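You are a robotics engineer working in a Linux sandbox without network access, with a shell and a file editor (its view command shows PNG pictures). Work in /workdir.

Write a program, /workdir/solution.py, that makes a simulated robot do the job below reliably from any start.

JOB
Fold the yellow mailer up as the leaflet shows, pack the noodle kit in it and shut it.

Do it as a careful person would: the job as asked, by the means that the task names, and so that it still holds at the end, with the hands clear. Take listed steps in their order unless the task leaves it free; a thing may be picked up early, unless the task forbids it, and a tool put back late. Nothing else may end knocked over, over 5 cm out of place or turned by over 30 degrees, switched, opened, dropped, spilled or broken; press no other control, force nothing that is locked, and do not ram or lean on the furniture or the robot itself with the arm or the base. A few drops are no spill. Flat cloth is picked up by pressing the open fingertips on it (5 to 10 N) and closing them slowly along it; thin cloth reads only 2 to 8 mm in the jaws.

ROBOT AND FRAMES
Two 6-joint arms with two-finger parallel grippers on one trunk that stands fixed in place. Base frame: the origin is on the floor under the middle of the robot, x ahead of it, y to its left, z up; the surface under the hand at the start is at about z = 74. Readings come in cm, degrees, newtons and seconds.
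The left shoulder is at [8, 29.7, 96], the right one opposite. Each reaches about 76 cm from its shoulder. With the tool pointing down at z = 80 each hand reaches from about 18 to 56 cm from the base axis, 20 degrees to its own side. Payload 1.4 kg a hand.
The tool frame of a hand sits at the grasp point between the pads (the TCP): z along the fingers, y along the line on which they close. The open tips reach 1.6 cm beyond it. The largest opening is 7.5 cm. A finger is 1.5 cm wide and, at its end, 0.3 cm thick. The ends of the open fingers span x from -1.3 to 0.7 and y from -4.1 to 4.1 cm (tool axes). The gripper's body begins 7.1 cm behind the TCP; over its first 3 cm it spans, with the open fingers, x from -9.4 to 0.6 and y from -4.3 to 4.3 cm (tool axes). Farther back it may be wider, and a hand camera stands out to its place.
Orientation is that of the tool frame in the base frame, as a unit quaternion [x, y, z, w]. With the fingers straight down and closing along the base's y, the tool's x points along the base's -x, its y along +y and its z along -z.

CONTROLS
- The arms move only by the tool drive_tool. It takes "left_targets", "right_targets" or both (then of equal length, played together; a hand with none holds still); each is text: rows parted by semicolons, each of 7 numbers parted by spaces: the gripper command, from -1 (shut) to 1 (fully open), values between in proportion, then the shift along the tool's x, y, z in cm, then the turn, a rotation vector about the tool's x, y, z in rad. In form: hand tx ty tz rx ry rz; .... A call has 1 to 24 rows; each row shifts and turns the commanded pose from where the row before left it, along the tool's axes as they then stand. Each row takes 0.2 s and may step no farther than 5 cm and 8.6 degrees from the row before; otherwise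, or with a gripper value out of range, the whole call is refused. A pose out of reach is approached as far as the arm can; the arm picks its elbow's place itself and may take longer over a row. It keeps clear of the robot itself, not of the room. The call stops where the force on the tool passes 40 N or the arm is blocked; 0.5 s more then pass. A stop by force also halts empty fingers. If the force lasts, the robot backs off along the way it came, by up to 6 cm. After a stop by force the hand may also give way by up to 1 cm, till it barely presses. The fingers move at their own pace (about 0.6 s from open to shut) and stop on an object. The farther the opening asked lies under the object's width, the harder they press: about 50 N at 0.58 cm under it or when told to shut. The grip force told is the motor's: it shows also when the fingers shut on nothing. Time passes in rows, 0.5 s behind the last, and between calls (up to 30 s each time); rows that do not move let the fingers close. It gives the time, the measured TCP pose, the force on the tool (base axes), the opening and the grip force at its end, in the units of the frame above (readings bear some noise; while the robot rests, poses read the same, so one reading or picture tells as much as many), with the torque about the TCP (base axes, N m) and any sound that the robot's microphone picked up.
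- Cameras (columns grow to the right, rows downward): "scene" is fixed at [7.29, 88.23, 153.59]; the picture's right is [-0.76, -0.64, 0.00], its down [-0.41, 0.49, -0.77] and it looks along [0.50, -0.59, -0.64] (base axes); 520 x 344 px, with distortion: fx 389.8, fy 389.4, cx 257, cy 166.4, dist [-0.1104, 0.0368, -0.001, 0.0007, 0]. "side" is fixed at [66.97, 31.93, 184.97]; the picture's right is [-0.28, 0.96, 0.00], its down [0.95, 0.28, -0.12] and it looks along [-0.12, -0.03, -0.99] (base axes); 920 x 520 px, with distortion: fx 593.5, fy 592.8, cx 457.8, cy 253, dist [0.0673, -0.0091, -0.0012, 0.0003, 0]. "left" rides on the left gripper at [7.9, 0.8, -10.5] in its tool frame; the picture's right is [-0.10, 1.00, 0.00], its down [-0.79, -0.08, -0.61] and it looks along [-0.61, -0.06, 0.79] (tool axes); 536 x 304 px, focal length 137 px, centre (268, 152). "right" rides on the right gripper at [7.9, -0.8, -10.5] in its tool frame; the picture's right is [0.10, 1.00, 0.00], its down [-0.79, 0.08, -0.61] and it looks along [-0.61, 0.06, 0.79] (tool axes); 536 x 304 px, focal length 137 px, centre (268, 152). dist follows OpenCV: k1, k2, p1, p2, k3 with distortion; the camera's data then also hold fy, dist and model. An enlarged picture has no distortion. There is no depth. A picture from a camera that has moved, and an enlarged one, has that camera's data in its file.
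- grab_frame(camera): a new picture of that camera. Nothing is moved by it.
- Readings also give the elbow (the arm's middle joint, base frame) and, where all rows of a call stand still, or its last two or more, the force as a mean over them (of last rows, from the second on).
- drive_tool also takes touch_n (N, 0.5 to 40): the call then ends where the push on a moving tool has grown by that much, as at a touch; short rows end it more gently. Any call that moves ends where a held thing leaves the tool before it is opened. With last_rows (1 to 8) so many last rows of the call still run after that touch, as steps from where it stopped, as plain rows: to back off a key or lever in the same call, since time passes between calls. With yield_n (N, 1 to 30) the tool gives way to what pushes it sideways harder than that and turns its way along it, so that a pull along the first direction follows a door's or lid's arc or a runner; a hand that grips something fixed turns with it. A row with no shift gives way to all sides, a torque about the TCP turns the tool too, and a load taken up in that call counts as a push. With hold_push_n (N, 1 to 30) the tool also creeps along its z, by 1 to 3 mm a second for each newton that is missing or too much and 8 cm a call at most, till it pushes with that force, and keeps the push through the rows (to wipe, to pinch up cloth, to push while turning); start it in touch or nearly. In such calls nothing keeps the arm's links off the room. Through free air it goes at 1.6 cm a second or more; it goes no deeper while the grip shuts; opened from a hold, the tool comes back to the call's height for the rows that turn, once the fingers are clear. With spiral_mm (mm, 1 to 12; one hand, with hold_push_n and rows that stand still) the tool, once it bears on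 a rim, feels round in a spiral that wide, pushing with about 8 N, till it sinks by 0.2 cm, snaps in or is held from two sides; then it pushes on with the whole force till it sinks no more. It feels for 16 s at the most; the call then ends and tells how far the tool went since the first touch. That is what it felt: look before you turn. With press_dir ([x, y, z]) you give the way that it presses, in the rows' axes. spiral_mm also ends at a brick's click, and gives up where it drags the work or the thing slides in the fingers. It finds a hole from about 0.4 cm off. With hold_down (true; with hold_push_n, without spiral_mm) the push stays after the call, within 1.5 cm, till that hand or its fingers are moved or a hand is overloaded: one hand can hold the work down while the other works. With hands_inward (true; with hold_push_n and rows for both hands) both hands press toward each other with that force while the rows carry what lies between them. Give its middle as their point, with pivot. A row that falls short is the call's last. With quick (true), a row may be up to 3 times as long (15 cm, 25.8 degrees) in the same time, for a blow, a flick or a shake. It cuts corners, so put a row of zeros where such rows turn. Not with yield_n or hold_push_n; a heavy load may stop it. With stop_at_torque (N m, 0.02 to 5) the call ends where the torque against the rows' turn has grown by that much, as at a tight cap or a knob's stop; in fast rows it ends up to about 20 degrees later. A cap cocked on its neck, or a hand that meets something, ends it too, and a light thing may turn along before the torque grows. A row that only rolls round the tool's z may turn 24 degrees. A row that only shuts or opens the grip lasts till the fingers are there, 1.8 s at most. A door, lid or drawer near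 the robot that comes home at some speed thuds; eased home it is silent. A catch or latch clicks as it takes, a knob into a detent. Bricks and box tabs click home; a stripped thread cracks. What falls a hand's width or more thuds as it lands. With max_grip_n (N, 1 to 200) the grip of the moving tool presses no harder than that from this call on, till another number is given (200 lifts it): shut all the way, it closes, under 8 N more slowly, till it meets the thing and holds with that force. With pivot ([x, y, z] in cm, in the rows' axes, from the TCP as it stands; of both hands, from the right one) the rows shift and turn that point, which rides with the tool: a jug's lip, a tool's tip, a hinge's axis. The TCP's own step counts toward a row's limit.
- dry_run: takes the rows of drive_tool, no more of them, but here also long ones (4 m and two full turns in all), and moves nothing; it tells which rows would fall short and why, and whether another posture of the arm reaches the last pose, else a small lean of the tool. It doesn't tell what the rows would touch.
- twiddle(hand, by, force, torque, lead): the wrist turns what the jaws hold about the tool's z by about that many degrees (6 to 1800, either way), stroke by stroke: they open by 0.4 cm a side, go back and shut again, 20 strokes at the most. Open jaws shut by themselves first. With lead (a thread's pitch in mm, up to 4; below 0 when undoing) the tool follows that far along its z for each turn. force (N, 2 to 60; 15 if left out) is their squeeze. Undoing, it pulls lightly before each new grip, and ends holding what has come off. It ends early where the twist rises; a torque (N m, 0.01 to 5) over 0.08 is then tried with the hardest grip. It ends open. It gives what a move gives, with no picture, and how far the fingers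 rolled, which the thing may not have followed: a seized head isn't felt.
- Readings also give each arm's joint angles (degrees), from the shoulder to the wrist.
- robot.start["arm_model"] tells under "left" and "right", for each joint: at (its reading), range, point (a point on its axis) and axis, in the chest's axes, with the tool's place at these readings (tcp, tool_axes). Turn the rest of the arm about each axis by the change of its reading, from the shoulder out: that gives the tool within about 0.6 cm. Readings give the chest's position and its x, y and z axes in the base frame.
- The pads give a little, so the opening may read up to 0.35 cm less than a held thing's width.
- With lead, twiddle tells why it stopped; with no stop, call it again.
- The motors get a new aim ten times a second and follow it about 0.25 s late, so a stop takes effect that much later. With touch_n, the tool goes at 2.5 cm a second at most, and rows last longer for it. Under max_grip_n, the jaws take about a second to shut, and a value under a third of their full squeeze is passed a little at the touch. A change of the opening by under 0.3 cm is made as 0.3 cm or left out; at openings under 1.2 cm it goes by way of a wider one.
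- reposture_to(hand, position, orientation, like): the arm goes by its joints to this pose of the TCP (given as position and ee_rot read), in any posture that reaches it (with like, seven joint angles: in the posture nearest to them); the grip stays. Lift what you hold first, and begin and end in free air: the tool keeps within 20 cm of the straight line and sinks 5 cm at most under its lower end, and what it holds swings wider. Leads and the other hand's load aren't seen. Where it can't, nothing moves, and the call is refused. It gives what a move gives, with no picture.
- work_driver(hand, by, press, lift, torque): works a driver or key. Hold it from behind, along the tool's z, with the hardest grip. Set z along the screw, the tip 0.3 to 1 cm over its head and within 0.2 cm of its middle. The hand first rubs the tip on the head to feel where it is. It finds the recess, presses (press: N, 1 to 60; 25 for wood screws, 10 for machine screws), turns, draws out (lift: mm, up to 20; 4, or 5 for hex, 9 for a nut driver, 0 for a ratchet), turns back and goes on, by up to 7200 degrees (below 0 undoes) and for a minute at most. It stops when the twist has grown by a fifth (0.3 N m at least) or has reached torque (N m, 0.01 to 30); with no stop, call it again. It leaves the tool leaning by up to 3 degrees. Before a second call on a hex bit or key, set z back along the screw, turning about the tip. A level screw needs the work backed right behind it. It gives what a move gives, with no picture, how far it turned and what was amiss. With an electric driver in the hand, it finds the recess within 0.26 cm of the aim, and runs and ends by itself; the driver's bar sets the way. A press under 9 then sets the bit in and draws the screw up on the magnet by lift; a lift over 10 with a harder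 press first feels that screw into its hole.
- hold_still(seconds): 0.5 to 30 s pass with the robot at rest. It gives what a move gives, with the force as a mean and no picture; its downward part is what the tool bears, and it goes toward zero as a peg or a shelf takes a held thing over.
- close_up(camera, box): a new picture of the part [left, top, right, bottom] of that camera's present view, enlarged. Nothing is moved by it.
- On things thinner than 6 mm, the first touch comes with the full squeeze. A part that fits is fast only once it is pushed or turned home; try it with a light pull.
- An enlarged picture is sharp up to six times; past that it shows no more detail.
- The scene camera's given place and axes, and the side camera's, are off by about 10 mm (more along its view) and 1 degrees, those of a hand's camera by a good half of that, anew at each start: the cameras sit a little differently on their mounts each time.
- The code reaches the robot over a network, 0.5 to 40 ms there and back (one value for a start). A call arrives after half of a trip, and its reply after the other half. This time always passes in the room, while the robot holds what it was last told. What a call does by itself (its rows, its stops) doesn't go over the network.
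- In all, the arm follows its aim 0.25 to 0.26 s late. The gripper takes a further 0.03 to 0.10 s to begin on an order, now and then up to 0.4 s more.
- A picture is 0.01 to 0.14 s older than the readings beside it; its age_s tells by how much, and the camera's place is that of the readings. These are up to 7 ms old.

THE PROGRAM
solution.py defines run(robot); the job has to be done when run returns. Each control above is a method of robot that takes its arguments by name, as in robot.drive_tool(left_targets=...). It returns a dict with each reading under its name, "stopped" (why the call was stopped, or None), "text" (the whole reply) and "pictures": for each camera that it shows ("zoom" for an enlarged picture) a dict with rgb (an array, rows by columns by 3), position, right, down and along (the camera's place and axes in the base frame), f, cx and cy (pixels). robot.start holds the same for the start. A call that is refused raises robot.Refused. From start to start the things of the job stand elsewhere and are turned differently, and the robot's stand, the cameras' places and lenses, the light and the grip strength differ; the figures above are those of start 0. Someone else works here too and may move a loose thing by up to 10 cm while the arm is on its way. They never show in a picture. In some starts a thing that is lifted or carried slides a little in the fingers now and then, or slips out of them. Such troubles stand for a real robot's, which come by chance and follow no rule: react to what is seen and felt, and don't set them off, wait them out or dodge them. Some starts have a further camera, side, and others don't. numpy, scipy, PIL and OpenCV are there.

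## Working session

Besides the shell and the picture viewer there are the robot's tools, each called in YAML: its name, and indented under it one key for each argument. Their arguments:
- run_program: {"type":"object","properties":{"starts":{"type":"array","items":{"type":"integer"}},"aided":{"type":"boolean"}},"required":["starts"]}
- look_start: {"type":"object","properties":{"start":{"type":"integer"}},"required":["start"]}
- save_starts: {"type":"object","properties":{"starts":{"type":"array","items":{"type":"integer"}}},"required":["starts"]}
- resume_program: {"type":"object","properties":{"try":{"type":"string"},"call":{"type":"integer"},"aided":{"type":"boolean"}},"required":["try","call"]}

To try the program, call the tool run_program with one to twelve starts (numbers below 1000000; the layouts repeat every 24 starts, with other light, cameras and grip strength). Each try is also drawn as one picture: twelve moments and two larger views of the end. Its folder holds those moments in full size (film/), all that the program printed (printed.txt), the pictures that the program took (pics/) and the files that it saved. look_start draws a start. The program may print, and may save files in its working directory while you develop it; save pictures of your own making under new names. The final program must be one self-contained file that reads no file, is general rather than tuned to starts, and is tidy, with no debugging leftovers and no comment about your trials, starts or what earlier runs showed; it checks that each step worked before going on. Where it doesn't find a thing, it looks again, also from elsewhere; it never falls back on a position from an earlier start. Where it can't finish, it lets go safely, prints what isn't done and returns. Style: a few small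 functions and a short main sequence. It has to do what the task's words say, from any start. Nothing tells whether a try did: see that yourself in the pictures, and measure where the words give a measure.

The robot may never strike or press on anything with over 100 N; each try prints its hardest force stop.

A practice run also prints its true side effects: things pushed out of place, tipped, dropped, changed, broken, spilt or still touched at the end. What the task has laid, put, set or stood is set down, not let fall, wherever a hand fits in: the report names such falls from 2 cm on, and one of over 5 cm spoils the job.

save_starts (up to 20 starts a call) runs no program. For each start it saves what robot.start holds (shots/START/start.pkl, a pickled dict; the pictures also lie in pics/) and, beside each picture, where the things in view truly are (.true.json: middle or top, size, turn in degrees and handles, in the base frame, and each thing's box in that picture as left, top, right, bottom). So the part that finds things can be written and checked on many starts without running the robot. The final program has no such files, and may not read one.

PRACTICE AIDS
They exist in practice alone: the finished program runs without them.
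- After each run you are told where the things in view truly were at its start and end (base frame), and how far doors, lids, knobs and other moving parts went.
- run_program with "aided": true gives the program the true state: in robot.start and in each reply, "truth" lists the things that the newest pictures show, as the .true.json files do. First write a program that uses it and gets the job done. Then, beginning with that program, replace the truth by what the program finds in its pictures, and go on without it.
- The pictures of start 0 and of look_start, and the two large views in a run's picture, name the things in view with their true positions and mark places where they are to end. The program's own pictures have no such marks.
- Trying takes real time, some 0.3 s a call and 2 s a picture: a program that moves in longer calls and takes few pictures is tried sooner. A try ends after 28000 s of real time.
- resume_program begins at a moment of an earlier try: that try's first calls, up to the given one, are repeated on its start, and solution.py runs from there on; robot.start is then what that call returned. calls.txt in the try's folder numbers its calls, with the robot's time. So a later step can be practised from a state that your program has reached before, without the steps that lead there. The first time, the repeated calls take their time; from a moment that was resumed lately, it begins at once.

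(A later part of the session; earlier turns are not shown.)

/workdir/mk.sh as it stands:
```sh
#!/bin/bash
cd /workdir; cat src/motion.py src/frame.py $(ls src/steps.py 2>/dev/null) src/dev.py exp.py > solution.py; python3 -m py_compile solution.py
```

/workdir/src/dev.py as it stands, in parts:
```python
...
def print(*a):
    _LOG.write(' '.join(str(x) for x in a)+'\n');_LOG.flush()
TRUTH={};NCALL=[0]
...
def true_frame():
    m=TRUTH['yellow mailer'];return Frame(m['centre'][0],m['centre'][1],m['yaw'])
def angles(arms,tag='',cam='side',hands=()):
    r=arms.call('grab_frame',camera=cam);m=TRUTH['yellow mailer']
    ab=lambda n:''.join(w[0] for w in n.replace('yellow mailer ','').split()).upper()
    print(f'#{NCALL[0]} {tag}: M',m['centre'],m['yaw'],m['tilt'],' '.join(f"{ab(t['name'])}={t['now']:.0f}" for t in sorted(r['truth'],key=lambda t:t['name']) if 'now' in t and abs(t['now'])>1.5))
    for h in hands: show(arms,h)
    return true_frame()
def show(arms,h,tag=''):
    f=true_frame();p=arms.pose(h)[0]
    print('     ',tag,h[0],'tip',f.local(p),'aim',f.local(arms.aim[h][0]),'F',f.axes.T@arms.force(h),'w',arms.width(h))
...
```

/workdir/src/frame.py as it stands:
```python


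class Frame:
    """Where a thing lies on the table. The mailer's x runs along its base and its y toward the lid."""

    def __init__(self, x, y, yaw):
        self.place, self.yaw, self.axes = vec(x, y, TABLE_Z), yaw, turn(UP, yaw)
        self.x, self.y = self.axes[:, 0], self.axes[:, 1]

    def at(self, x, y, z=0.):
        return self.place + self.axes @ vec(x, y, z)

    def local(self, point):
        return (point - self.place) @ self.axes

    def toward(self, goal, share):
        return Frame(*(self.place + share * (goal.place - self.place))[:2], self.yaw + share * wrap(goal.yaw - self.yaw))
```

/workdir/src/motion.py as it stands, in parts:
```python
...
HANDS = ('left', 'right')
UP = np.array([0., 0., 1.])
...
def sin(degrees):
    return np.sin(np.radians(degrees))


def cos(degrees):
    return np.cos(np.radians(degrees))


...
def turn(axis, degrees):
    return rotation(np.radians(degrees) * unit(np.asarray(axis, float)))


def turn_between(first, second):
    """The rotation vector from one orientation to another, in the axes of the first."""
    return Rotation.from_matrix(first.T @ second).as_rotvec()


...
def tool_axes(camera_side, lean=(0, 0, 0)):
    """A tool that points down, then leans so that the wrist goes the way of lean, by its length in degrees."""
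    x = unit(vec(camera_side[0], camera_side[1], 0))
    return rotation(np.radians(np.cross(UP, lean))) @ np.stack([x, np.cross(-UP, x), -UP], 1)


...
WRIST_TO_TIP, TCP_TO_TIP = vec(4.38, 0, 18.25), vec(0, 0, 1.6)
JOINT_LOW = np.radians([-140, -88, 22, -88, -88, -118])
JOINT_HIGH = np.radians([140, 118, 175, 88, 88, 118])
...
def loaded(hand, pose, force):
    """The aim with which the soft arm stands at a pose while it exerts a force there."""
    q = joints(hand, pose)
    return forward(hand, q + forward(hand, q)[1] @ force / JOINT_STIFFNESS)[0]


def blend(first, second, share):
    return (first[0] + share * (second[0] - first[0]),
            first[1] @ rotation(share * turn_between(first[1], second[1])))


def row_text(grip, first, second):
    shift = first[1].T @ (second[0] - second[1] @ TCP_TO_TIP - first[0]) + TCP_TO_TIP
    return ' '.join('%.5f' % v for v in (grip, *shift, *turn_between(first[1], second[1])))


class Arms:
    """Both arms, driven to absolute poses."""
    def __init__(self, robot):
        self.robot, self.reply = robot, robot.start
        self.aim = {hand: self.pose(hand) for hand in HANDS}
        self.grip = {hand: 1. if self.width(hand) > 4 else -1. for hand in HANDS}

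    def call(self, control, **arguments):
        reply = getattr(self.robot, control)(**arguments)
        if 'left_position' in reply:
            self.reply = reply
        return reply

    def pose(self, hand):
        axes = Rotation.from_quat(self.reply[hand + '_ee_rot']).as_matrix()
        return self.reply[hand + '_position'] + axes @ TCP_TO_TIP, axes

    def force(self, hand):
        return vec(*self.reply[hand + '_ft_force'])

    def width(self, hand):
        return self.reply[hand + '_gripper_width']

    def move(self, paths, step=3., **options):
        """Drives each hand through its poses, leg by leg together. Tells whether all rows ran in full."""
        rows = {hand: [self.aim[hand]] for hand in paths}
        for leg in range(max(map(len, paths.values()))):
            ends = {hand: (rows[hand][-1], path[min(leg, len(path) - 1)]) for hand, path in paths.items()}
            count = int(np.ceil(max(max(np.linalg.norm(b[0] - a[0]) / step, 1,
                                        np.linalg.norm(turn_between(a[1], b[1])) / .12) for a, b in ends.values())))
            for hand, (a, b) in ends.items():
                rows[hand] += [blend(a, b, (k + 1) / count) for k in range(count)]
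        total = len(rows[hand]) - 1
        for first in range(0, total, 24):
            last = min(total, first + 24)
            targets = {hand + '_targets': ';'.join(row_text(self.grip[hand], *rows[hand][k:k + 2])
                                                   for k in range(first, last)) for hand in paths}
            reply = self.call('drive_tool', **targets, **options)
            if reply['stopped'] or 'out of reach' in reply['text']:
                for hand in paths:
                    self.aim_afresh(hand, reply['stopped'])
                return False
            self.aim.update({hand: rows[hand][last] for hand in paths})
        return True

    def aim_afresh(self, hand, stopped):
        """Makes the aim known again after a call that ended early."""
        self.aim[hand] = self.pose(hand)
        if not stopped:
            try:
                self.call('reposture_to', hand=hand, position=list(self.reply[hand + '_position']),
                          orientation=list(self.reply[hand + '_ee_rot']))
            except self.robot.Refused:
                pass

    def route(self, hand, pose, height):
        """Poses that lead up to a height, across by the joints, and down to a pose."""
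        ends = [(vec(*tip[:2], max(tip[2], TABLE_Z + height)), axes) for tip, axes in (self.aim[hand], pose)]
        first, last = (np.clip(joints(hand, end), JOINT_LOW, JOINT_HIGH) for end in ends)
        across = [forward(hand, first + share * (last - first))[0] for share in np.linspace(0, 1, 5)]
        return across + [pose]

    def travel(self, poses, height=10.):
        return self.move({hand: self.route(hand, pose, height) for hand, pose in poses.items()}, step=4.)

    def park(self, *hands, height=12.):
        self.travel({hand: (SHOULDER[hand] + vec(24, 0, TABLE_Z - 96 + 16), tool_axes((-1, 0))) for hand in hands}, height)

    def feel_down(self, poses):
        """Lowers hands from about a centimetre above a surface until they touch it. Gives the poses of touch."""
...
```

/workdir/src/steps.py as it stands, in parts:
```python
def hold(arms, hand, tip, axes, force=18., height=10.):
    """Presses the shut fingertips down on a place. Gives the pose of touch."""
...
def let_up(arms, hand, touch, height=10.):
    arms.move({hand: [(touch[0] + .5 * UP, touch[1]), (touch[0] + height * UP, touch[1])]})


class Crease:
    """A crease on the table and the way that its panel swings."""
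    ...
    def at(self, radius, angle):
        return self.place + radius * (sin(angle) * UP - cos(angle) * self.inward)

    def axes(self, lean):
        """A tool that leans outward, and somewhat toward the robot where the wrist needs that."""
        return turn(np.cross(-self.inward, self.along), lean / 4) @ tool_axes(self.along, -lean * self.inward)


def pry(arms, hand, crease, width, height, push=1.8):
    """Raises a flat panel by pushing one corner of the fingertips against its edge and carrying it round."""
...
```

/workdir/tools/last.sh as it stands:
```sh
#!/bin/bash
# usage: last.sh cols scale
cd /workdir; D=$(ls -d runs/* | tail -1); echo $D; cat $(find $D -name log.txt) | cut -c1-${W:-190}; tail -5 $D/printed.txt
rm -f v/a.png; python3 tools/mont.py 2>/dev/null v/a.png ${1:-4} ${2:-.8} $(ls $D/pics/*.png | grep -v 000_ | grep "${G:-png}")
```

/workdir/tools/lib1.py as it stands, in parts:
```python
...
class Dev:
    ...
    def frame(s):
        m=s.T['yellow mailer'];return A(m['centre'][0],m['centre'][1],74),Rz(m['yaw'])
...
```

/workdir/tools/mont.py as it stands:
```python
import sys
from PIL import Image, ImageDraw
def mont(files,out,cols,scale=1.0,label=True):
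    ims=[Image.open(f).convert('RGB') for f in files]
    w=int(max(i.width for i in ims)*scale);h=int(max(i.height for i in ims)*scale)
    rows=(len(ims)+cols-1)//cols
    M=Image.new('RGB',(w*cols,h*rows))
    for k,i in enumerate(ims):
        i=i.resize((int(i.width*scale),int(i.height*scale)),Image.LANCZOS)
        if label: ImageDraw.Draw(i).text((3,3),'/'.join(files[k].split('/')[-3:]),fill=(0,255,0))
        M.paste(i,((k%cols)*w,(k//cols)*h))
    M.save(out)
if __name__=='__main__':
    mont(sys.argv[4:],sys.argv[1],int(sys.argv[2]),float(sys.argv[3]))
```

View /workdir/runs/025_start10/film.png

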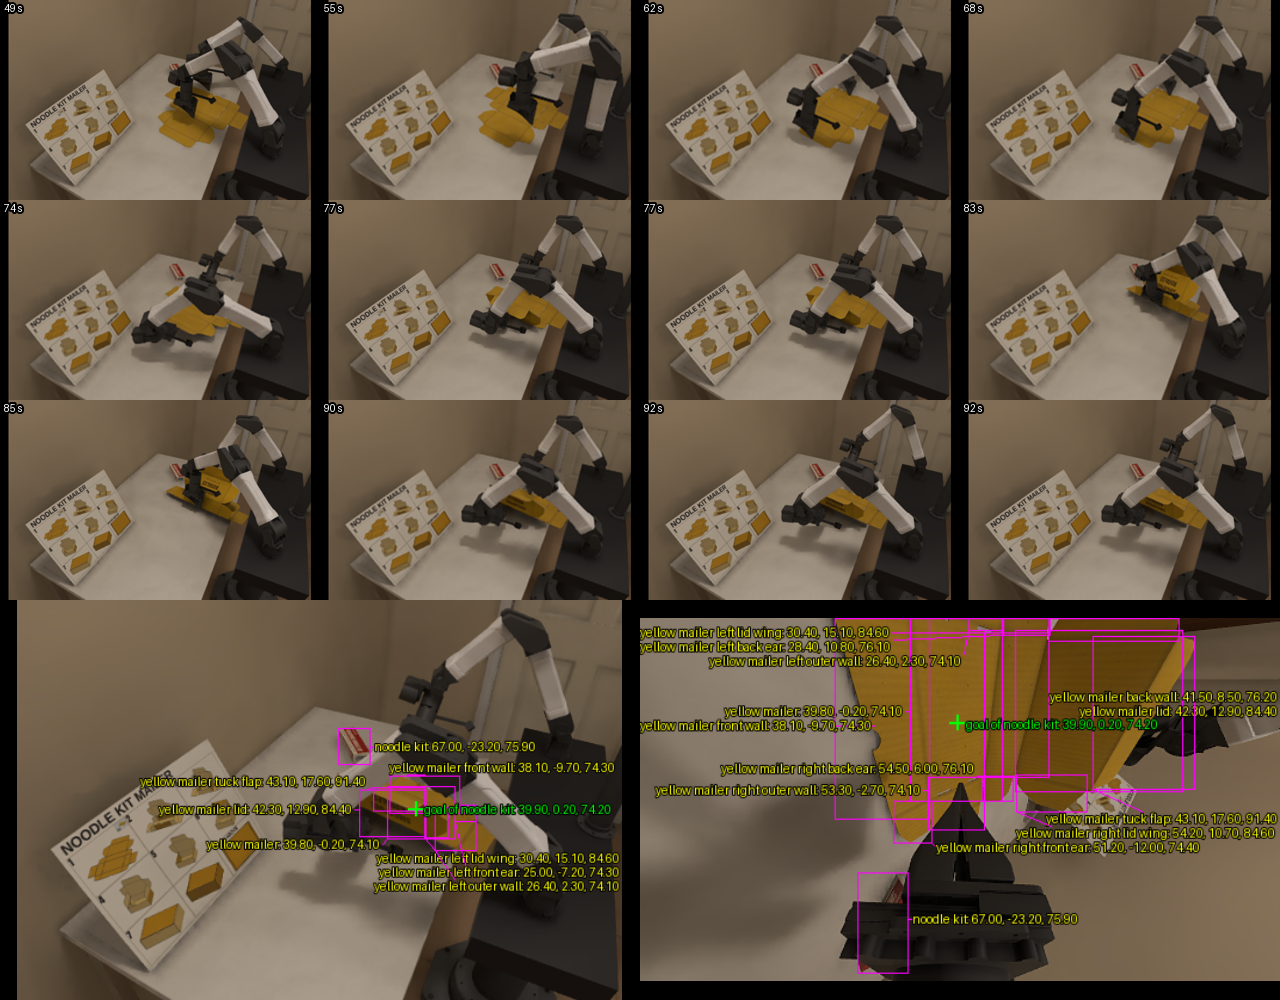

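```bash
cd /workdir && cat > exp.py <<'EOF'
def run(robot):
    arms=Arms(robot);f=angles(arms,'start');arms.park('left')
    t=hold(arms,'right',f.at(2,-3.2),tool_axes(-f.x,-55*f.y),22);f=angles(arms,'held',hands=['right'])
    c=Crease(f.at(0,6.6),-f.y);h='left'
    pry(arms,h,c,24.7,4)
    def chain(s,b,l): return c.at(min(s,6.2),b)+c.at(max(0,s-6.2),b+l)-c.place
    for s,b,l,lean in((23,5,12,25),(23,7,22,50),(22.5,9,32,65),(18,14,32,70),(12,24,30,72),(6,48,0,72),(4.7,70,0,70),(4.7,90,0,65),(4.7,120,0,40),(4.7,140,0,20),(4.7,155,0,10),(4.7,168,0,5),(4.7,178,0,5)):
        arms.move({h:[(chain(s,b,l),c.axes(lean))]},step=1.5);angles(arms,'s%s b%s'%(s,b),hands=[h])
        if b in(24,168): arms.call('grab_frame',camera='scene')
    show(arms,'right')
    arms.move({h:[(c.at(4.5,b),c.axes(min(65,170-b))) for b in range(150,59,-15)]+[(c.at(16,30),c.axes(60))]},step=1.5);angles(arms,'free',hands=[h])
    let_up(arms,'right',t);f=angles(arms,'free')
    arms.call('grab_frame',camera='scene')
EOF
./mk.sh
```

```text
(no output)
```

resume_program:
  try: "runs/016_start10"
  call: 52
  aided: true

```text
start 10: the program ran to its end; ended at 95 s after 52 calls; force stops 0; side effects: none; picture: runs/026_start10/film.png
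truly, at the start (base frame, cm): yellow mailer middle [37.1, 2.7, 74.1], turned -106.0 degrees; noodle kit middle [67.0, -23.2, 75.9], turned 130.0 degrees; yellow mailer inside top [37.5, 2.6, 74.2], turned -106.0 degrees; yellow mailer right inner wall middle [31.6, -16.9, 74.1], turned to 0.0 degrees (shut 90.0, open 0.0); yellow mailer right wall top middle [32.5, -13.7, 74.1], turned to 0.0 degrees (shut 90.0, open 0.0); yellow mailer right back ear middle [42.7, -12.7, 74.1], turned to 0.0 degrees (shut 90.0, open 0.0); yellow mailer right outer wall middle [33.4, -10.5, 74.1], turned to 0.0 degrees (shut 90.0, open 0.0); yellow mailer left front ear middle [31.5, 18.1, 74.1], turned to -0.0 degrees (shut 90.0, open 0.0); yellow mailer front wall middle [27.8, 5.3, 74.1], turned to 0.0 degrees (shut 90.0, open 0.0); yellow mailer left outer wall middle [40.8, 15.9, 74.1], turned to 0.0 degrees (shut 90.0, open 0.0); yellow mailer left wall top middle [41.7, 19.1, 74.1], turned to 0.0 degrees (shut 90.0, open 0.0); yellow mailer right lid wing middle [52.6, -14.3, 74.1], turned to 0.0 degrees (shut 90.0, open 0.0); yellow mailer left inner wall middle [42.6, 22.3, 74.1], turned to 0.0 degrees (shut 90.0, open 0.0); yellow mailer right front ear middle [24.3, -7.5, 74.1], turned to -0.0 degrees (shut 90.0, open 0.0); yellow mailer left back ear middle [49.9, 12.9, 74.1], turned to 0.0 degrees (shut 90.0, open 0.0); yellow mailer back wall middle [46.4, 0.1, 74.1], turned to -0.0 degrees (shut 90.0, open 0.0)
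truly, at the end (base frame, cm): yellow mailer middle [40.3, -0.2, 83.3], turned -12.0 degrees; noodle kit middle [67.0, -23.2, 75.9], turned 130.0 degrees; yellow mailer inside top [40.3, 0.2, 83.4], turned -12.0 degrees; yellow mailer front wall middle [38.4, -9.7, 82.8], turned to -1.3 degrees (shut 90.0, open 0.0); yellow mailer right front ear middle [51.1, -12.2, 85.7], turned to -3.0 degrees (shut 90.0, open 0.0); yellow mailer right outer wall middle [53.3, -3.0, 86.5], turned to -0.0 degrees (shut 90.0, open 0.0); yellow mailer back wall middle [41.0, 7.1, 86.6], turned to 73.7 degrees (shut 90.0, open 0.0); yellow mailer right wall top middle [56.5, -3.6, 87.2], turned to -0.0 degrees (shut 90.0, open 0.0); yellow mailer right back ear middle [53.8, 4.9, 89.4], turned to -11.0 degrees (shut 90.0, open 0.0); yellow mailer left front ear middle [25.8, -6.9, 79.8], turned to 1.3 degrees (shut 90.0, open 0.0); yellow mailer left outer wall middle [27.2, 2.5, 80.2], turned to 0.4 degrees (shut 90.0, open 0.0); yellow mailer lid middle [39.2, 9.0, 95.8], turned to 6.4 degrees (shut 90.0, open 0.0); yellow mailer right inner wall middle [59.6, -4.3, 88.0], turned to 0.0 degrees (shut 90.0, open 0.0); yellow mailer left back ear middle [28.5, 10.1, 83.3], turned to -9.0 degrees (shut 90.0, open 0.0); yellow mailer right lid wing middle [50.7, 6.6, 98.8], turned to -0.6 degrees (shut 90.0, open 0.0); yellow mailer left wall top middle [24.0, 3.2, 79.4], turned to 0.3 degrees (shut 90.0, open 0.0)
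truly, parts that move: yellow mailer right inner wall turns from 90 (shut) to 0 (open) degrees: 0 at the start, 0 to 0 on the way, 0 at the end; yellow mailer right wall top turns from 90 (shut) to 0 (open) degrees: 0 at the start, 0 to 0 on the way, -0 at the end; yellow mailer right back ear turns from 90 (shut) to 0 (open) degrees: 0 at the start, -23.8 to 0.3 on the way, -11 at the end; yellow mailer right outer wall turns from 90 (shut) to 0 (open) degrees: 0 at the start, 0 to 0 on the way, -0 at the end; yellow mailer left front ear turns from 90 (shut) to 0 (open) degrees: -0 at the start, -0 to 1.3 on the way, 1.3 at the end; yellow mailer front wall turns from 90 (shut) to 0 (open) degrees: 0 at the start, -1.3 to 0.5 on the way, -1.3 at the end; yellow mailer left outer wall turns from 90 (shut) to 0 (open) degrees: 0 at the start, 0 to 0.4 on the way, 0.4 at the end; yellow mailer left wall top turns from 90 (shut) to 0 (open) degrees: 0 at the start, 0 to 0.4 on the way, 0.3 at the end
```

```bash
cd /workdir; G=scene tools/last.sh 3 1
```

```text
runs/026_start10
#1 start: M [39.8, 0.1, 74.1] -10.0 0 
#10 held: M [39.8, 0.1, 74.1] -10.0 0 
       r tip [ 1.75 -3.43  0.25] aim [ 1.34 -6.52 -4.39] F [-0.13  3.63 17.6 ] w 0.0
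      pre l tip [ 0.16 31.32  0.25] aim [-0.   29.5   0.05] F [1.63 6.89 0.5 ] w 0.0
#19 pried: M [39.8, 0.1, 74.1] -10.0 0 BW=4 L=7 TF=3
       l tip [ 0.13 30.87  4.35] aim [-0.   29.17  4.15] F [-1.21  4.56 -0.4 ] w 0.0
#21 s23 b5: M [39.8, 0.1, 74.1] -10.0 0 BW=5 L=9 TF=4
       l tip [-0.1  30.73  5.25] aim [-0.   28.84  5.6 ] F [-3.26  5.82  1.4 ] w 0.0
#23 s23 b7: M [39.8, -0.1, 74.1] -11.0 0 BW=10 L=17 TF=4
       l tip [-0.33 28.48  8.65] aim [-0.52 27.64  9.05] F [1.07 1.84 1.6 ] w 0.0
#25 s22.5 b9: M [39.8, -0.1, 74.1] -10.0 0 BW=15 L=22 TF=4
       l tip [-0.17 25.56 11.43] aim [-0.03 25.22 11.82] F [ 1.73  2.84 -0.4 ] w 0.0
#27 s18 b14: M [39.8, -0.1, 74.1] -11.0 0 BW=16 L=28
       l tip [-0.45 21.3   9.91] aim [-0.4  21.01 10.14] F [ 0.33  3.02 -1.8 ] w 0.0
#29 s12 b24: M [39.8, -0.1, 74.1] -11.0 0 BW=23 L=28
       l tip [-0.17 16.23  7.19] aim [-0.31 15.87  7.37] F [ 0.19  2.69 -1.3 ] w 0.0
#32 s6 b48: M [39.8, -0.1, 74.1] -11.0 0 BW=42 L=10
       l tip [ 0.05 11.24  4.87] aim [-0.22 10.81  4.61] F [-1.14  6.91  3.5 ] w 0.0
#34 s4.7 b70: M [39.8, -0.1, 74.1] -11.0 0 BW=56 L=11
       l tip [0.03 8.96 4.3 ] aim [-0.18  8.4   4.57] F [ 0.84  3.02 -0.6 ] w 0.0
#36 s4.7 b90: M [39.8, -0.1, 74.1] -11.0 0 BW=78 L=11
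       l tip [0.16 7.34 4.56] aim [-0.15  6.8   4.85] F [ 0.52  2.04 -0.8 ] w 0.0
#38 s4.7 b120: M [39.8, -0.1, 74.1] -11.0 0 BW=107 L=11
       l tip [-0.26  5.03  4.12] aim [-0.11  4.45  4.22] F [-1.58  2.34  0.4 ] w 0.0
#40 s4.7 b140: M [39.8, -0.1, 74.1] -11.0 0 BW=125 L=11
       l tip [-0.12  3.55  3.45] aim [-0.09  3.2   3.17] F [-2.32  2.5   0.7 ] w 0.0
#42 s4.7 b155: M [39.8, -0.1, 74.1] -11.0 0 BW=139 LBE=-2 L=11 RBE=-2
       l tip [-0.17  2.77  2.65] aim [-0.08  2.54  2.14] F [-2.23  1.5   5.  ] w 0.0
#44 s4.7 b168: M [39.8, -0.1, 74.1] -11.0 0 BW=144 LBE=-11 L=7 RBE=-11
       l tip [-0.22  2.51  2.16] aim [-0.07  2.2   1.13] F [-0.32  2.18 12.8 ] w 0.0
#47 s4.7 b178: M [39.8, -0.1, 74.1] -11.0 0 BW=150 LBE=-24 RBE=-24
       l tip [-0.23  2.36  1.75] aim [-0.07  2.1   0.32] F [ 0.78  2.29 20.2 ] w 0.0
       r tip [ 1.71 -3.34  0.18] aim [ 1.41 -6.3  -4.39] F [ 1.89  0.77 18.5 ] w 0.0
#49 free: M [39.8, -0.1, 74.1] -11.0 0 BW=75 L=6 RBE=-11
       l tip [-0.29 20.45  8.37] aim [-0.4  20.65  8.15] F [-1.07 -1.33  0.5 ] w 0.0
#51 free: M [40.3, -0.2, 83.3] -12.0 13 BW=74 LBE=-9 L=6 RBE=-11 RFE=-3
```

View /workdir/runs/026_start10/film.png

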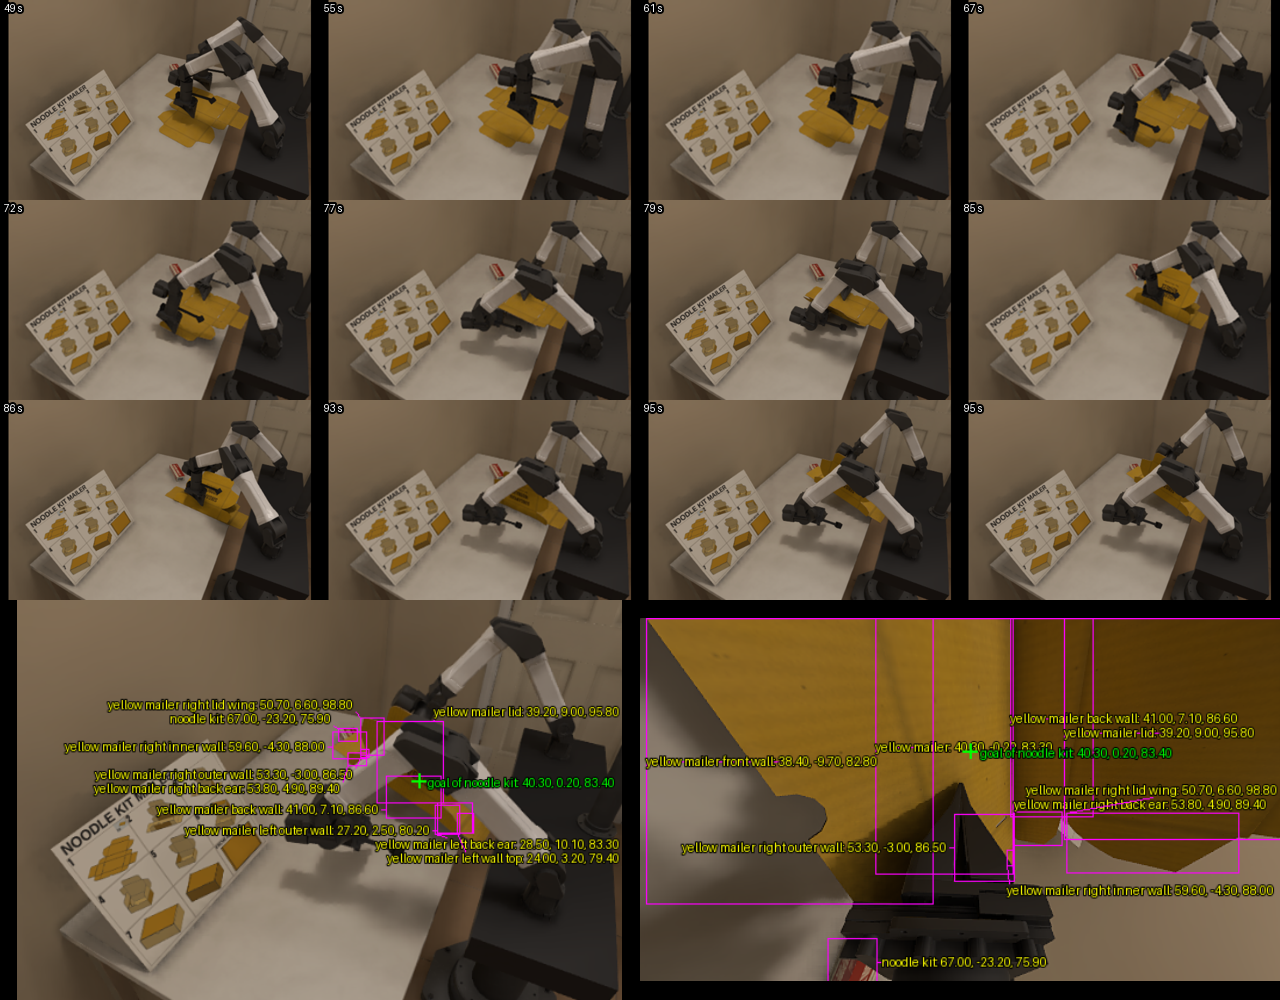

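```bash
cd /workdir && tail -6 runs/026*/calls.txt; cat > exp.py <<'EOF'
def run(robot):
    arms=Arms(robot);f=angles(arms,'start',hands=['right'])
    z=lambda:arms.call('close_up',camera='right',box=[223,115,313,185])
    z()
    tip,ax=arms.pose('right')
    arms.call('reposture_to',hand='right',position=list(tip+.3*UP-ax@TCP_TO_TIP),orientation=list(arms.reply['right_ee_rot']));arms.aim['right']=(tip+.3*UP,ax)
    angles(arms,'up .3',hands=['right']);z()
    arms.move({'right':[(tip+1.5*UP,ax)]});angles(arms,'up 1.5',hands=['right']);z()
    print(arms.reply['text'])
    arms.move({'right':[(tip+1.5*UP-3*ax[:,2],ax)]});angles(arms,'back',hands=['right']);z()
    arms.grip['right']=-.7
    arms.move({'right':[arms.aim['right']]*3});angles(arms,'open',hands=['right']);z()
    arms.move({'right':[(tip+4*UP-6*ax[:,2],ax)]});angles(arms,'back',hands=['right']);z()
EOF
./mk.sh
```

```text
99 87.3 s grab_frame
100 92.6 s drive_tool
101 92.7 s grab_frame
102 94.6 s drive_tool
103 94.6 s grab_frame
104 94.7 s grab_frame
```

resume_program:
  try: "runs/026_start10"
  call: 101
  aided: true

```text
start 10: the program ran to its end; ended at 98 s after 17 calls; force stops 0; side effects: none; picture: runs/027_start10/film.png
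truly, at the start (base frame, cm): yellow mailer middle [37.1, 2.7, 74.1], turned -106.0 degrees; noodle kit middle [67.0, -23.2, 75.9], turned 130.0 degrees; yellow mailer inside top [37.5, 2.6, 74.2], turned -106.0 degrees; yellow mailer right inner wall middle [31.6, -16.9, 74.1], turned to 0.0 degrees (shut 90.0, open 0.0); yellow mailer right wall top middle [32.5, -13.7, 74.1], turned to 0.0 degrees (shut 90.0, open 0.0); yellow mailer right back ear middle [42.7, -12.7, 74.1], turned to 0.0 degrees (shut 90.0, open 0.0); yellow mailer right outer wall middle [33.4, -10.5, 74.1], turned to 0.0 degrees (shut 90.0, open 0.0); yellow mailer left front ear middle [31.5, 18.1, 74.1], turned to -0.0 degrees (shut 90.0, open 0.0); yellow mailer front wall middle [27.8, 5.3, 74.1], turned to 0.0 degrees (shut 90.0, open 0.0); yellow mailer left outer wall middle [40.8, 15.9, 74.1], turned to 0.0 degrees (shut 90.0, open 0.0); yellow mailer left wall top middle [41.7, 19.1, 74.1], turned to 0.0 degrees (shut 90.0, open 0.0); yellow mailer right lid wing middle [52.6, -14.3, 74.1], turned to 0.0 degrees (shut 90.0, open 0.0); yellow mailer left inner wall middle [42.6, 22.3, 74.1], turned to 0.0 degrees (shut 90.0, open 0.0); yellow mailer right front ear middle [24.3, -7.5, 74.1], turned to -0.0 degrees (shut 90.0, open 0.0); yellow mailer left back ear middle [49.9, 12.9, 74.1], turned to 0.0 degrees (shut 90.0, open 0.0); yellow mailer back wall middle [46.4, 0.1, 74.1], turned to -0.0 degrees (shut 90.0, open 0.0)
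truly, at the end (base frame, cm): yellow mailer middle [37.6, -4.5, 74.1], turned -11.0 degrees; noodle kit middle [67.0, -23.2, 75.9], turned 130.0 degrees; yellow mailer inside top [37.7, -4.1, 74.2], turned -11.0 degrees; yellow mailer front wall middle [35.7, -14.0, 74.1], turned to 0.2 degrees (shut 90.0, open 0.0); yellow mailer right front ear middle [48.8, -16.5, 74.1], turned to -0.1 degrees (shut 90.0, open 0.0); yellow mailer right outer wall middle [51.1, -7.2, 74.1], turned to -0.3 degrees (shut 90.0, open 0.0); yellow mailer back wall middle [39.1, 3.0, 77.0], turned to 70.4 degrees (shut 90.0, open 0.0); yellow mailer lid middle [39.6, 5.5, 86.3], turned to 6.2 degrees (shut 90.0, open 0.0); yellow mailer right wall top middle [54.3, -7.8, 74.1], turned to 0.2 degrees (shut 90.0, open 0.0); yellow mailer right back ear middle [52.2, 0.8, 76.7], turned to -9.9 degrees (shut 90.0, open 0.0); yellow mailer right lid wing middle [51.5, 3.2, 86.5], turned to -0.6 degrees (shut 90.0, open 0.0); yellow mailer tuck flap middle [40.0, 7.6, 95.3], turned to 0.1 degrees (shut 90.0, open 0.0); yellow mailer left front ear middle [22.7, -11.3, 74.2], turned to 1.1 degrees (shut 90.0, open 0.0); yellow mailer right inner wall middle [57.6, -8.5, 74.1], turned to 0.2 degrees (shut 90.0, open 0.0); yellow mailer left outer wall middle [24.2, -1.8, 74.1], turned to 0.2 degrees (shut 90.0, open 0.0); yellow mailer left lid wing middle [27.8, 7.9, 86.5], turned to 0.4 degrees (shut 90.0, open 0.0)
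truly, parts that move: yellow mailer right inner wall turns from 90 (shut) to 0 (open) degrees: 0 at the start, 0 to 0.2 on the way, 0.2 at the end; yellow mailer right wall top turns from 90 (shut) to 0 (open) degrees: 0 at the start, 0 to 0.2 on the way, 0.2 at the end; yellow mailer right back ear turns from 90 (shut) to 0 (open) degrees: 0 at the start, -23.8 to 0.3 on the way, -9.9 at the end; yellow mailer right outer wall turns from 90 (shut) to 0 (open) degrees: 0 at the start, -0.3 to 0 on the way, -0.3 at the end; yellow mailer left front ear turns from 90 (shut) to 0 (open) degrees: -0 at the start, -0 to 1.9 on the way, 1.1 at the end; yellow mailer front wall turns from 90 (shut) to 0 (open) degrees: 0 at the start, 0 to 0.6 on the way, 0.2 at the end; yellow mailer left outer wall turns from 90 (shut) to 0 (open) degrees: 0 at the start, 0 to 2 on the way, 0.2 at the end; yellow mailer left wall top turns from 90 (shut) to 0 (open) degrees: 0 at the start, 0 to 0.4 on the way, 0.4 at the end
```

```bash
cd /workdir; G=zoom tools/last.sh 3 .7
```

```text
runs/027_start10
#1 start: M [39.8, -0.1, 74.1] -11.0 0 BW=75 L=6 RBE=-11
       r tip [ 1.68 -3.34  0.19] aim [ 1.68 -3.34  0.19] F [ 0.97  0.8  19.9 ] w 0.0
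#4 up .3: M [39.5, -0.2, 74.1] -11.0 0 BW=74 L=6 RBE=-11
       r tip [ 1.93 -2.85  0.91] aim [ 1.96 -3.19  0.49] F [ 0.29  0.06 -0.1 ] w 0.0
#7 up 1.5: M [39.2, -0.3, 74.8] -11.0 3 BW=74 L=6 RBE=-11
       r tip [ 2.05 -2.99  1.68] aim [ 2.23 -3.03  1.69] F [ 0.99  1.21 -0.7 ] w 0.0
time: 94.4
left_position: [43.3, 21.46, 83.2]
left_ee_rot: [-0.037, 0.863, -0.504, 0.026]
left_ft_force: [-0.9, -0.8, 0.1]
left_torque: [0.03, 0.0, 0.0]
left_gripper_width: 0.0
left_grip_force: 37.4
left_joint angles: [-8.8, 47.3, 0.0, 93.4, 45.4, 29.6, -7.4]
left_elbow: [27.19, 33.3, 113.89]
right_position: [40.44, -4.93, 76.59]
right_ee_rot: [0.071, 0.883, 0.463, 0.035]
right_ft_force: [1.2, 1.0, -0.7]
right_torque: [0.06, 0.09, 0.0]
right_gripper_width: 0.0
right_grip_force: 37.4
right_joint angles: [16.5, 47.2, 0.0, 115.6, -14.6, 42.0, 40.2]
right_elbow: [26.5, -23.88, 113.9]
right joints allow a turn about the tool's z of: [80.0, -160.0]
chest position: [0.01, 0.01, 95.99]
chest axes: [[1.0, 0.0, 0.0], [0.0, 1.0, 0.0], [0.0, 0.0, 1.0]]
#10 back: M [38.7, -2.7, 76.1] -11.0 8 BW=74 LBE=-10 L=6 RBE=-11
       r tip [ 2.17 -3.02  3.19] aim [ 2.33 -3.03  3.42] F [ 1.16  0.33 -1.7 ] w 0.0
#13 open: M [38.5, -3.1, 75.6] -11.0 6 BW=73 LBE=-10 LFE=2 LOW=2 L=6 RBE=-11
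       r tip [ 2.19 -2.65  3.18] aim [ 2.45 -2.6   3.42] F [ 0.92 -0.02 -0.8 ] w 1.1
#16 back: M [37.6, -4.5, 74.1] -11.0 0 BW=70 L=6 RBE=-10
       r tip [ 3.07 -3.55  7.23] aim [ 3.14 -3.5   7.65] F [-0.47 -0.19 -0.5 ] w 1.1
```

View /workdir/v/a.png

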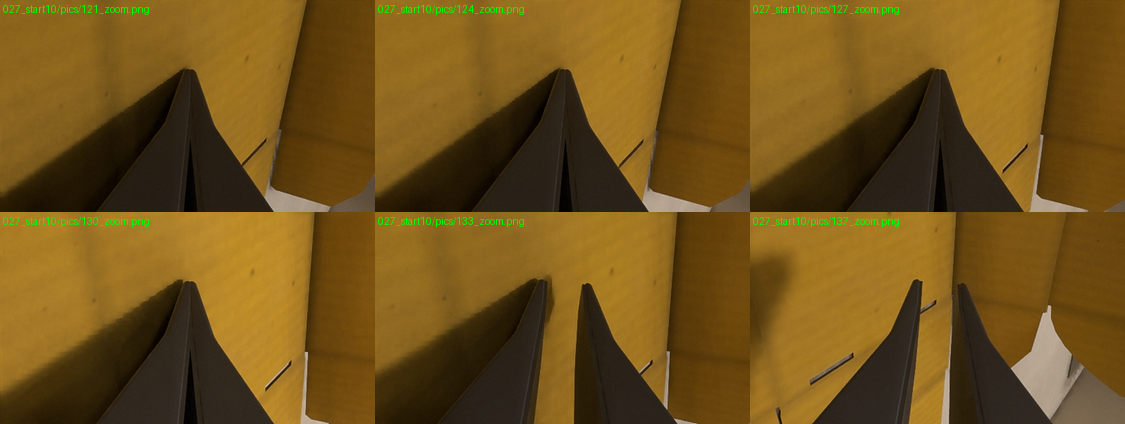

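```bash
cd /workdir && cat > exp.py <<'EOF'
def run(robot):
    arms=Arms(robot);f=angles(arms,'start');arms.park('left');h='right'
    for name,lean,side,N in (('y',0,0,20),('y',0,0,32),('y',25,0,20),('y',45,0,12),('y',55,0,12),('y',45,0,20),('y',55,0,17),('y',55,0,22),('yx',45,25,22),('x',0,40,25),('-x',0,-12,25),('y',25,0,30)):
        ax=tool_axes(-f.x,-lean*f.y)
        if name=='x': ax=tool_axes(f.y*.5-f.x*.87,(f.y*.5-f.x*.87)*side)
        elif side: ax=ax@turn((0,1,0),-side if name=='yx' else side)
        t=hold(arms,h,f.at(2,-2),ax,N,4)
        arms.call('hold_still',seconds=6);F=arms.force(h);z=arms.pose(h)[0][2]-t[0][2]
        arms.move({h:[(t[0]+.3*UP,ax),(t[0]+2.5*UP,ax)]},step=1)
        arms.call('grab_frame',camera='side');m=TRUTH['yellow mailer'];f=true_frame()
        print(name,lean,side,N,'F',F,'dz %.2f'%z,'touch %.2f'%(t[0][2]-74),m['centre'],m['tilt'],'axis',ax[:,2])
        if m['centre'][2]>74.3:
            arms.move({h:[(t[0]+2.5*UP+s*f.x,ax) for s in(0,3,-3,3,-3,0)]},quick=True,step=10)
            arms.call('grab_frame',camera='side');m=TRUTH['yellow mailer'];f=true_frame();print('   shaken',m['centre'],m['tilt'])
EOF
./mk.sh
```

```text
(no output)
```

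resume_program:
  try: "runs/016_start10"
  call: 52
  aided: true

```text
start 10: the program ran to its end; ended at 240 s after 118 calls; force stops 0; side effects: none; picture: runs/028_start10/film.png
truly, at the start (base frame, cm): yellow mailer middle [37.1, 2.7, 74.1], turned -106.0 degrees; noodle kit middle [67.0, -23.2, 75.9], turned 130.0 degrees; yellow mailer inside top [37.5, 2.6, 74.2], turned -106.0 degrees; yellow mailer right inner wall middle [31.6, -16.9, 74.1], turned to 0.0 degrees (shut 90.0, open 0.0); yellow mailer right wall top middle [32.5, -13.7, 74.1], turned to 0.0 degrees (shut 90.0, open 0.0); yellow mailer right back ear middle [42.7, -12.7, 74.1], turned to 0.0 degrees (shut 90.0, open 0.0); yellow mailer right outer wall middle [33.4, -10.5, 74.1], turned to 0.0 degrees (shut 90.0, open 0.0); yellow mailer left front ear middle [31.5, 18.1, 74.1], turned to -0.0 degrees (shut 90.0, open 0.0); yellow mailer front wall middle [27.8, 5.3, 74.1], turned to 0.0 degrees (shut 90.0, open 0.0); yellow mailer left outer wall middle [40.8, 15.9, 74.1], turned to 0.0 degrees (shut 90.0, open 0.0); yellow mailer left wall top middle [41.7, 19.1, 74.1], turned to 0.0 degrees (shut 90.0, open 0.0); yellow mailer right lid wing middle [52.6, -14.3, 74.1], turned to 0.0 degrees (shut 90.0, open 0.0); yellow mailer left inner wall middle [42.6, 22.3, 74.1], turned to 0.0 degrees (shut 90.0, open 0.0); yellow mailer right front ear middle [24.3, -7.5, 74.1], turned to -0.0 degrees (shut 90.0, open 0.0); yellow mailer left back ear middle [49.9, 12.9, 74.1], turned to 0.0 degrees (shut 90.0, open 0.0); yellow mailer back wall middle [46.4, 0.1, 74.1], turned to -0.0 degrees (shut 90.0, open 0.0)
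truly, at the end (base frame, cm): yellow mailer middle [39.6, 0.0, 74.1], turned -10.0 degrees; noodle kit middle [67.0, -23.2, 75.9], turned 130.0 degrees; yellow mailer inside top [39.6, 0.4, 74.2], turned -10.0 degrees; yellow mailer front wall middle [37.8, -9.6, 74.1], turned to 0.2 degrees (shut 90.0, open 0.0); yellow mailer right outer wall middle [53.0, -2.5, 74.1], turned to 0.0 degrees (shut 90.0, open 0.0); yellow mailer right front ear middle [50.9, -11.8, 74.1], turned to 0.2 degrees (shut 90.0, open 0.0); yellow mailer back wall middle [41.3, 9.5, 74.1], turned to 0.0 degrees (shut 90.0, open 0.0); yellow mailer right wall top middle [56.3, -3.1, 74.1], turned to -0.0 degrees (shut 90.0, open 0.0); yellow mailer left outer wall middle [26.1, 2.4, 74.1], turned to -0.0 degrees (shut 90.0, open 0.0); yellow mailer left front ear middle [24.7, -7.0, 74.1], turned to 0.0 degrees (shut 90.0, open 0.0); yellow mailer right back ear middle [54.4, 6.9, 74.1], turned to 0.3 degrees (shut 90.0, open 0.0); yellow mailer right inner wall middle [59.5, -3.7, 74.1], turned to -0.0 degrees (shut 90.0, open 0.0); yellow mailer left lid wing middle [31.2, 21.4, 74.1], turned to 0.4 degrees (shut 90.0, open 0.0); yellow mailer left wall top middle [22.8, 3.1, 74.1], turned to 0.2 degrees (shut 90.0, open 0.0); yellow mailer left back ear middle [28.2, 11.8, 74.1], turned to 0.3 degrees (shut 90.0, open 0.0); yellow mailer tuck flap middle [44.7, 28.1, 74.1], turned to 0.4 degrees (shut 90.0, open 0.0)
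truly, parts that move: yellow mailer right inner wall turns from 90 (shut) to 0 (open) degrees: 0 at the start, 0 to 0 on the way, -0 at the end; yellow mailer right wall top turns from 90 (shut) to 0 (open) degrees: 0 at the start, 0 to 0 on the way, -0 at the end; yellow mailer right back ear turns from 90 (shut) to 0 (open) degrees: 0 at the start, 0 to 0.3 on the way, 0.3 at the end; yellow mailer right outer wall turns from 90 (shut) to 0 (open) degrees: 0 at the start, 0 to 0.3 on the way, 0 at the end; yellow mailer left front ear turns from 90 (shut) to 0 (open) degrees: -0 at the start, -0 to 0.1 on the way, 0 at the end; yellow mailer front wall turns from 90 (shut) to 0 (open) degrees: 0 at the start, 0 to 0.3 on the way, 0.2 at the end; yellow mailer left outer wall turns from 90 (shut) to 0 (open) degrees: 0 at the start, 0 to 0.1 on the way, -0 at the end; yellow mailer left wall top turns from 90 (shut) to 0 (open) degrees: 0 at the start, 0 to 0.4 on the way, 0.2 at the end
```

```bash
cd /workdir; G=zoom tools/last.sh 3 .7
```

```text
runs/028_start10
#1 start: M [39.8, 0.1, 74.1] -10.0 0 
y 0 0 20 F [ 1.1  0.7 23.8] dz -0.38 touch 0.13 [39.8, 0.1, 74.1] 0 axis [ 0.  0. -1.]
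y 0 0 32 F [ 3.5  1.9 35.9] dz -1.06 touch 0.12 [39.8, 0.1, 74.1] 0 axis [ 0.  0. -1.]
y 25 0 20 F [ 1.1 -1.4 26.1] dz -0.60 touch 0.63 [39.8, 0.1, 74.1] 0 axis [ 0.07  0.42 -0.91]
y 45 0 12 F [ 0.3 -0.7 10.8] dz -0.31 touch 0.88 [39.8, 0.2, 74.1] 0 axis [ 0.12  0.7  -0.71]
y 55 0 12 F [ 1.6  1.4 10.8] dz -0.25 touch 0.90 [39.8, 0.1, 74.1] 0 axis [ 0.14  0.81 -0.57]
y 45 0 20 F [ 1.2  0.9 20.4] dz -0.51 touch 0.79 [39.7, 0.3, 74.1] 0 axis [ 0.12  0.7  -0.71]
y 55 0 17 F [ 1.3  1.1 15. ] dz -0.41 touch 0.90 [39.7, 0.2, 74.1] 0 axis [ 0.14  0.81 -0.57]
y 55 0 22 F [ 0.8  3.6 19.1] dz -0.62 touch 0.84 [39.7, 0.1, 74.1] 0 axis [ 0.14  0.81 -0.57]
yx 45 25 22 F [ 1.3  2.5 16.4] dz -0.66 touch 1.50 [39.4, -0.1, 74.1] 0 axis [ 0.53  0.56 -0.64]
x 0 40 25 F [ 0.2  3.2 27.7] dz -0.68 touch 0.57 [39.6, 0.1, 74.1] 0 axis [ 0.49 -0.41 -0.76]
-x 0 -12 25 F [ 1.6  2.3 29.2] dz -0.76 touch 0.37 [39.6, 0.1, 74.1] 0 axis [ 0.2  -0.04 -0.98]
y 25 0 30 F [ 1.2  0.8 30.1] dz -1.12 touch 0.60 [39.6, 0.0, 74.1] 0 axis [ 0.07  0.42 -0.91]
```

```bash
cd /workdir && python3 - <<'EOF'
s=open('src/motion.py').read()
old=s[s.index("    def move(self"):s.index("    def aim_afresh")]
new='''    def move(self, paths, step=3., **options):
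        """Drives each hand through its poses, leg by leg together; a third entry of a pose is the jaws' opening.
        Tells whether all rows ran in full."""
        rows = {hand: [(*self.aim[hand], self.gap[hand])] for hand in paths}
        for leg in range(max(map(len, paths.values()))):
            ends = {hand: (rows[hand][-1], (*path[min(leg, len(path) - 1)], rows[hand][-1][2]))
                    for hand, path in paths.items()}
            count = int(np.ceil(max(max(np.linalg.norm(b[0] - a[0]) / step, 1, abs(b[2] - a[2]) / step,
                                        np.linalg.norm(turn_between(a[1], b[1])) / .12) for a, b in ends.values())))
            for hand, (a, b) in ends.items():
                rows[hand] += [(*blend(a, b, share), a[2] + share * (b[2] - a[2]))
                               for share in np.arange(1, count + 1) / count]
        total = len(rows[hand]) - 1
        for first in range(0, total, 24):
            last = min(total, first + 24)
            targets = {hand + '_targets': ';'.join(row_text(*rows[hand][k:k + 2]) for k in range(first, last))
                       for hand in paths}
            reply = self.call('drive_tool', **targets, **options)
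            self.aim.update({hand: rows[hand][last][:2] for hand in paths})
            self.gap.update({hand: rows[hand][last][2] for hand in paths})
            if reply['stopped'] or 'out of reach' in reply['text']:
                for hand in paths:
                    self.aim_afresh(hand, reply['stopped'])
                return False
        return True

'''
s=s.replace(old,new)
s=s.replace('''def row_text(grip, first, second):
''','''def row_text(first, second):
    grip = np.clip(2 * second[2] / WIDEST - 1, -1, 1)
''')
s=s.replace("self.grip = {hand: 1. if self.width(hand) > 4 else -1. for hand in HANDS}","self.gap = {hand: WIDEST if self.width(hand) > 4 else 0. for hand in HANDS}")
s=s.replace("JOINT_LOW =","WIDEST = 7.5\nJOINT_LOW =",1)
s=s.replace("for tip, axes in (self.aim[hand], pose)]","for tip, axes in (self.aim[hand], pose[:2])]")
open('src/motion.py','w').write(s)
EOF
cat > src/steps.py <<'EOF'


def hold(arms, hand, tip, axes, force=16., height=10.):
    """Presses the shut fingertips down on a place. Gives the pose of touch."""
    arms.gap[hand] = 0
    arms.travel({hand: (tip + 2 * UP, axes)}, height)
    touch = arms.feel_down({hand: (tip + UP, axes)})[hand]
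    arms.move({hand: [loaded(hand, touch, -force * UP)]}, step=1)
    return touch


def let_up(arms, hand, touch, height=10.):
    arms.move({hand: [(touch[0] + .5 * UP, touch[1]), (touch[0] + height * UP, touch[1])]})


class Crease:
    """A crease on the table and the way that its panel swings."""

    def __init__(self, place, inward):
        self.place, self.inward = place, inward
        self.along = np.cross(UP, inward)
        self.along *= -np.sign(self.along[0])

    def at(self, radius, angle):
        return self.place + radius * (sin(angle) * UP - cos(angle) * self.inward)

    def beyond(self, radius, angle, bend):
        """A place on the panel that follows the wall, which is bent against the wall."""
        return self.at(min(radius, WALL), angle) + self.at(max(0, radius - WALL), angle + bend) - self.place

    def axes(self, lean, tilt=15):
        """A tool whose jaws close across the crease and that leans outward and a little toward the robot."""
        return tool_axes(self.along, -lean * self.inward) @ turn((0, 1, 0), -tilt)


WALL = 6.2


def pry(arms, hand, crease, width, height, push=1.8):
    """Raises a flat panel by pushing one corner of the fingertips against its edge and carrying it round."""
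    along, inward = crease.along, crease.inward
    axes = tool_axes(along * cos(15) + inward * sin(15), 10 * along + 5 * inward)
    outside = crease.at(width + 1.6, 0)
    arms.gap[hand] = 0
    arms.travel({hand: (outside + 2 * UP, axes)}, 8)
    crease.place[2] = outside[2] = arms.feel_down({hand: (outside + UP, axes)})[hand][0][2]
    arms.move({hand: [(outside - .05 * UP, axes), (crease.at(width - push, 0) - .1 * UP, axes)]}, step=.7)
    show(arms, hand, 'pre')  #dev
    heights = np.r_[np.arange(.2, 1.1, .2), np.arange(1.5, height + .1, .5)]
    arms.move({hand: [(crease.at(width, np.degrees(np.arcsin(h / width))) + push * inward, axes) for h in heights]})
    angles(arms, 'pried', hands=[hand])  #dev


def sweep(arms, hand, crease, stations):
    for radius, angle, bend, lean in stations:
        arms.move({hand: [(crease.beyond(radius, angle, bend), crease.axes(lean))]}, step=1.5)
        angles(arms, 'r%s a%s' % (radius, angle), hands=[hand])  #dev


def fold_back_wall(arms, f):
    touch = hold(arms, 'right', f.at(4, -3.2), tool_axes(-f.x, -47 * f.y), 20)
    crease = Crease(f.at(0, 6.6), -f.y)
    pry(arms, 'left', crease, 24.7, 4)
    sweep(arms, 'left', crease, [(23, 5, 12, 25), (23, 7, 22, 50), (22.5, 9, 32, 65), (18, 14, 32, 70), (12, 24, 30, 72),
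                                 (6, 48, 0, 72), (4.7, 70, 0, 70), (4.7, 90, 0, 65), (4.7, 120, 0, 40), (4.7, 140, 0, 20),
                                 (4.7, 159, 0, 10)])
    arms.move({'left': [(crease.at(4.7, a), crease.axes(min(65, 170 - a))) for a in range(140, 59, -20)]
               + [(crease.at(16, 35), crease.axes(60))]}, step=1.5)
    angles(arms, 'free', hands=['left'])  #dev
    return touch


def fold_front_wall(arms, f, held):
    over = tool_axes(-f.x, -45 * f.x)
    arms.move({'left': [(f.at(-5, 22, 28), over), (f.at(-5, 0, 28), over), (f.at(-5, 1.5, 10), tool_axes(-f.x, -12 * f.x))]}, step=4)
    touch = hold(arms, 'left', f.at(-5, 1.5), tool_axes(-f.x, -12 * f.x), 16, 2)
    let_up(arms, 'right', held, 6)
    angles(arms, 'handed over', hands=HANDS)  #dev
    crease = Crease(f.at(5, -6.6), f.y)
    pry(arms, 'right', crease, 6.2, 5)
    sweep(arms, 'right', crease, [(4.7, 75, 0, 30), (4.7, 100, 0, 40), (4.7, 130, 0, 40), (4.7, 150, 0, 40), (4.7, 159, 0, 40)])
    arms.move({'right': [(crease.at(4.7, a), crease.axes(40)) for a in range(140, 59, -20)]
               + [(crease.at(12, 40), crease.axes(30))]}, step=1.5)
    angles(arms, 'free', hands=['right'])  #dev
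    arms.park('right')
    let_up(arms, 'left', touch, 9)


def slide_by_wall(arms, f, goal):
    grip = lambda frame, z=0, gap=0: (frame.at(-5, -7.5, 3.2 + z), tool_axes(-frame.x, -8 * frame.x - 8 * frame.y), gap)
    arms.move({'left': [grip(f, 6, 5), grip(f, 0, 5), grip(f)]})
    arms.move({'left': [grip(f)] * 2 + [grip(f.toward(goal, share), .2) for share in np.linspace(0, 1, 7)]})
    arms.move({'left': [grip(goal, 0, 4), grip(goal, 0, 4), grip(goal, 7, 4)]})
EOF
cat > exp.py <<'EOF'
def run(robot):
    arms=Arms(robot);f=angles(arms,'start');arms.park('left')
    held=fold_back_wall(arms,f);f=angles(arms,'back')
    fold_front_wall(arms,f,held);f=angles(arms,'front')
    arms.call('grab_frame',camera='scene')
    slide_by_wall(arms,f,Frame(41,2,-90));f=angles(arms,'slid')
    arms.call('grab_frame',camera='scene')
EOF
./mk.sh
```

```text
(no output)
```

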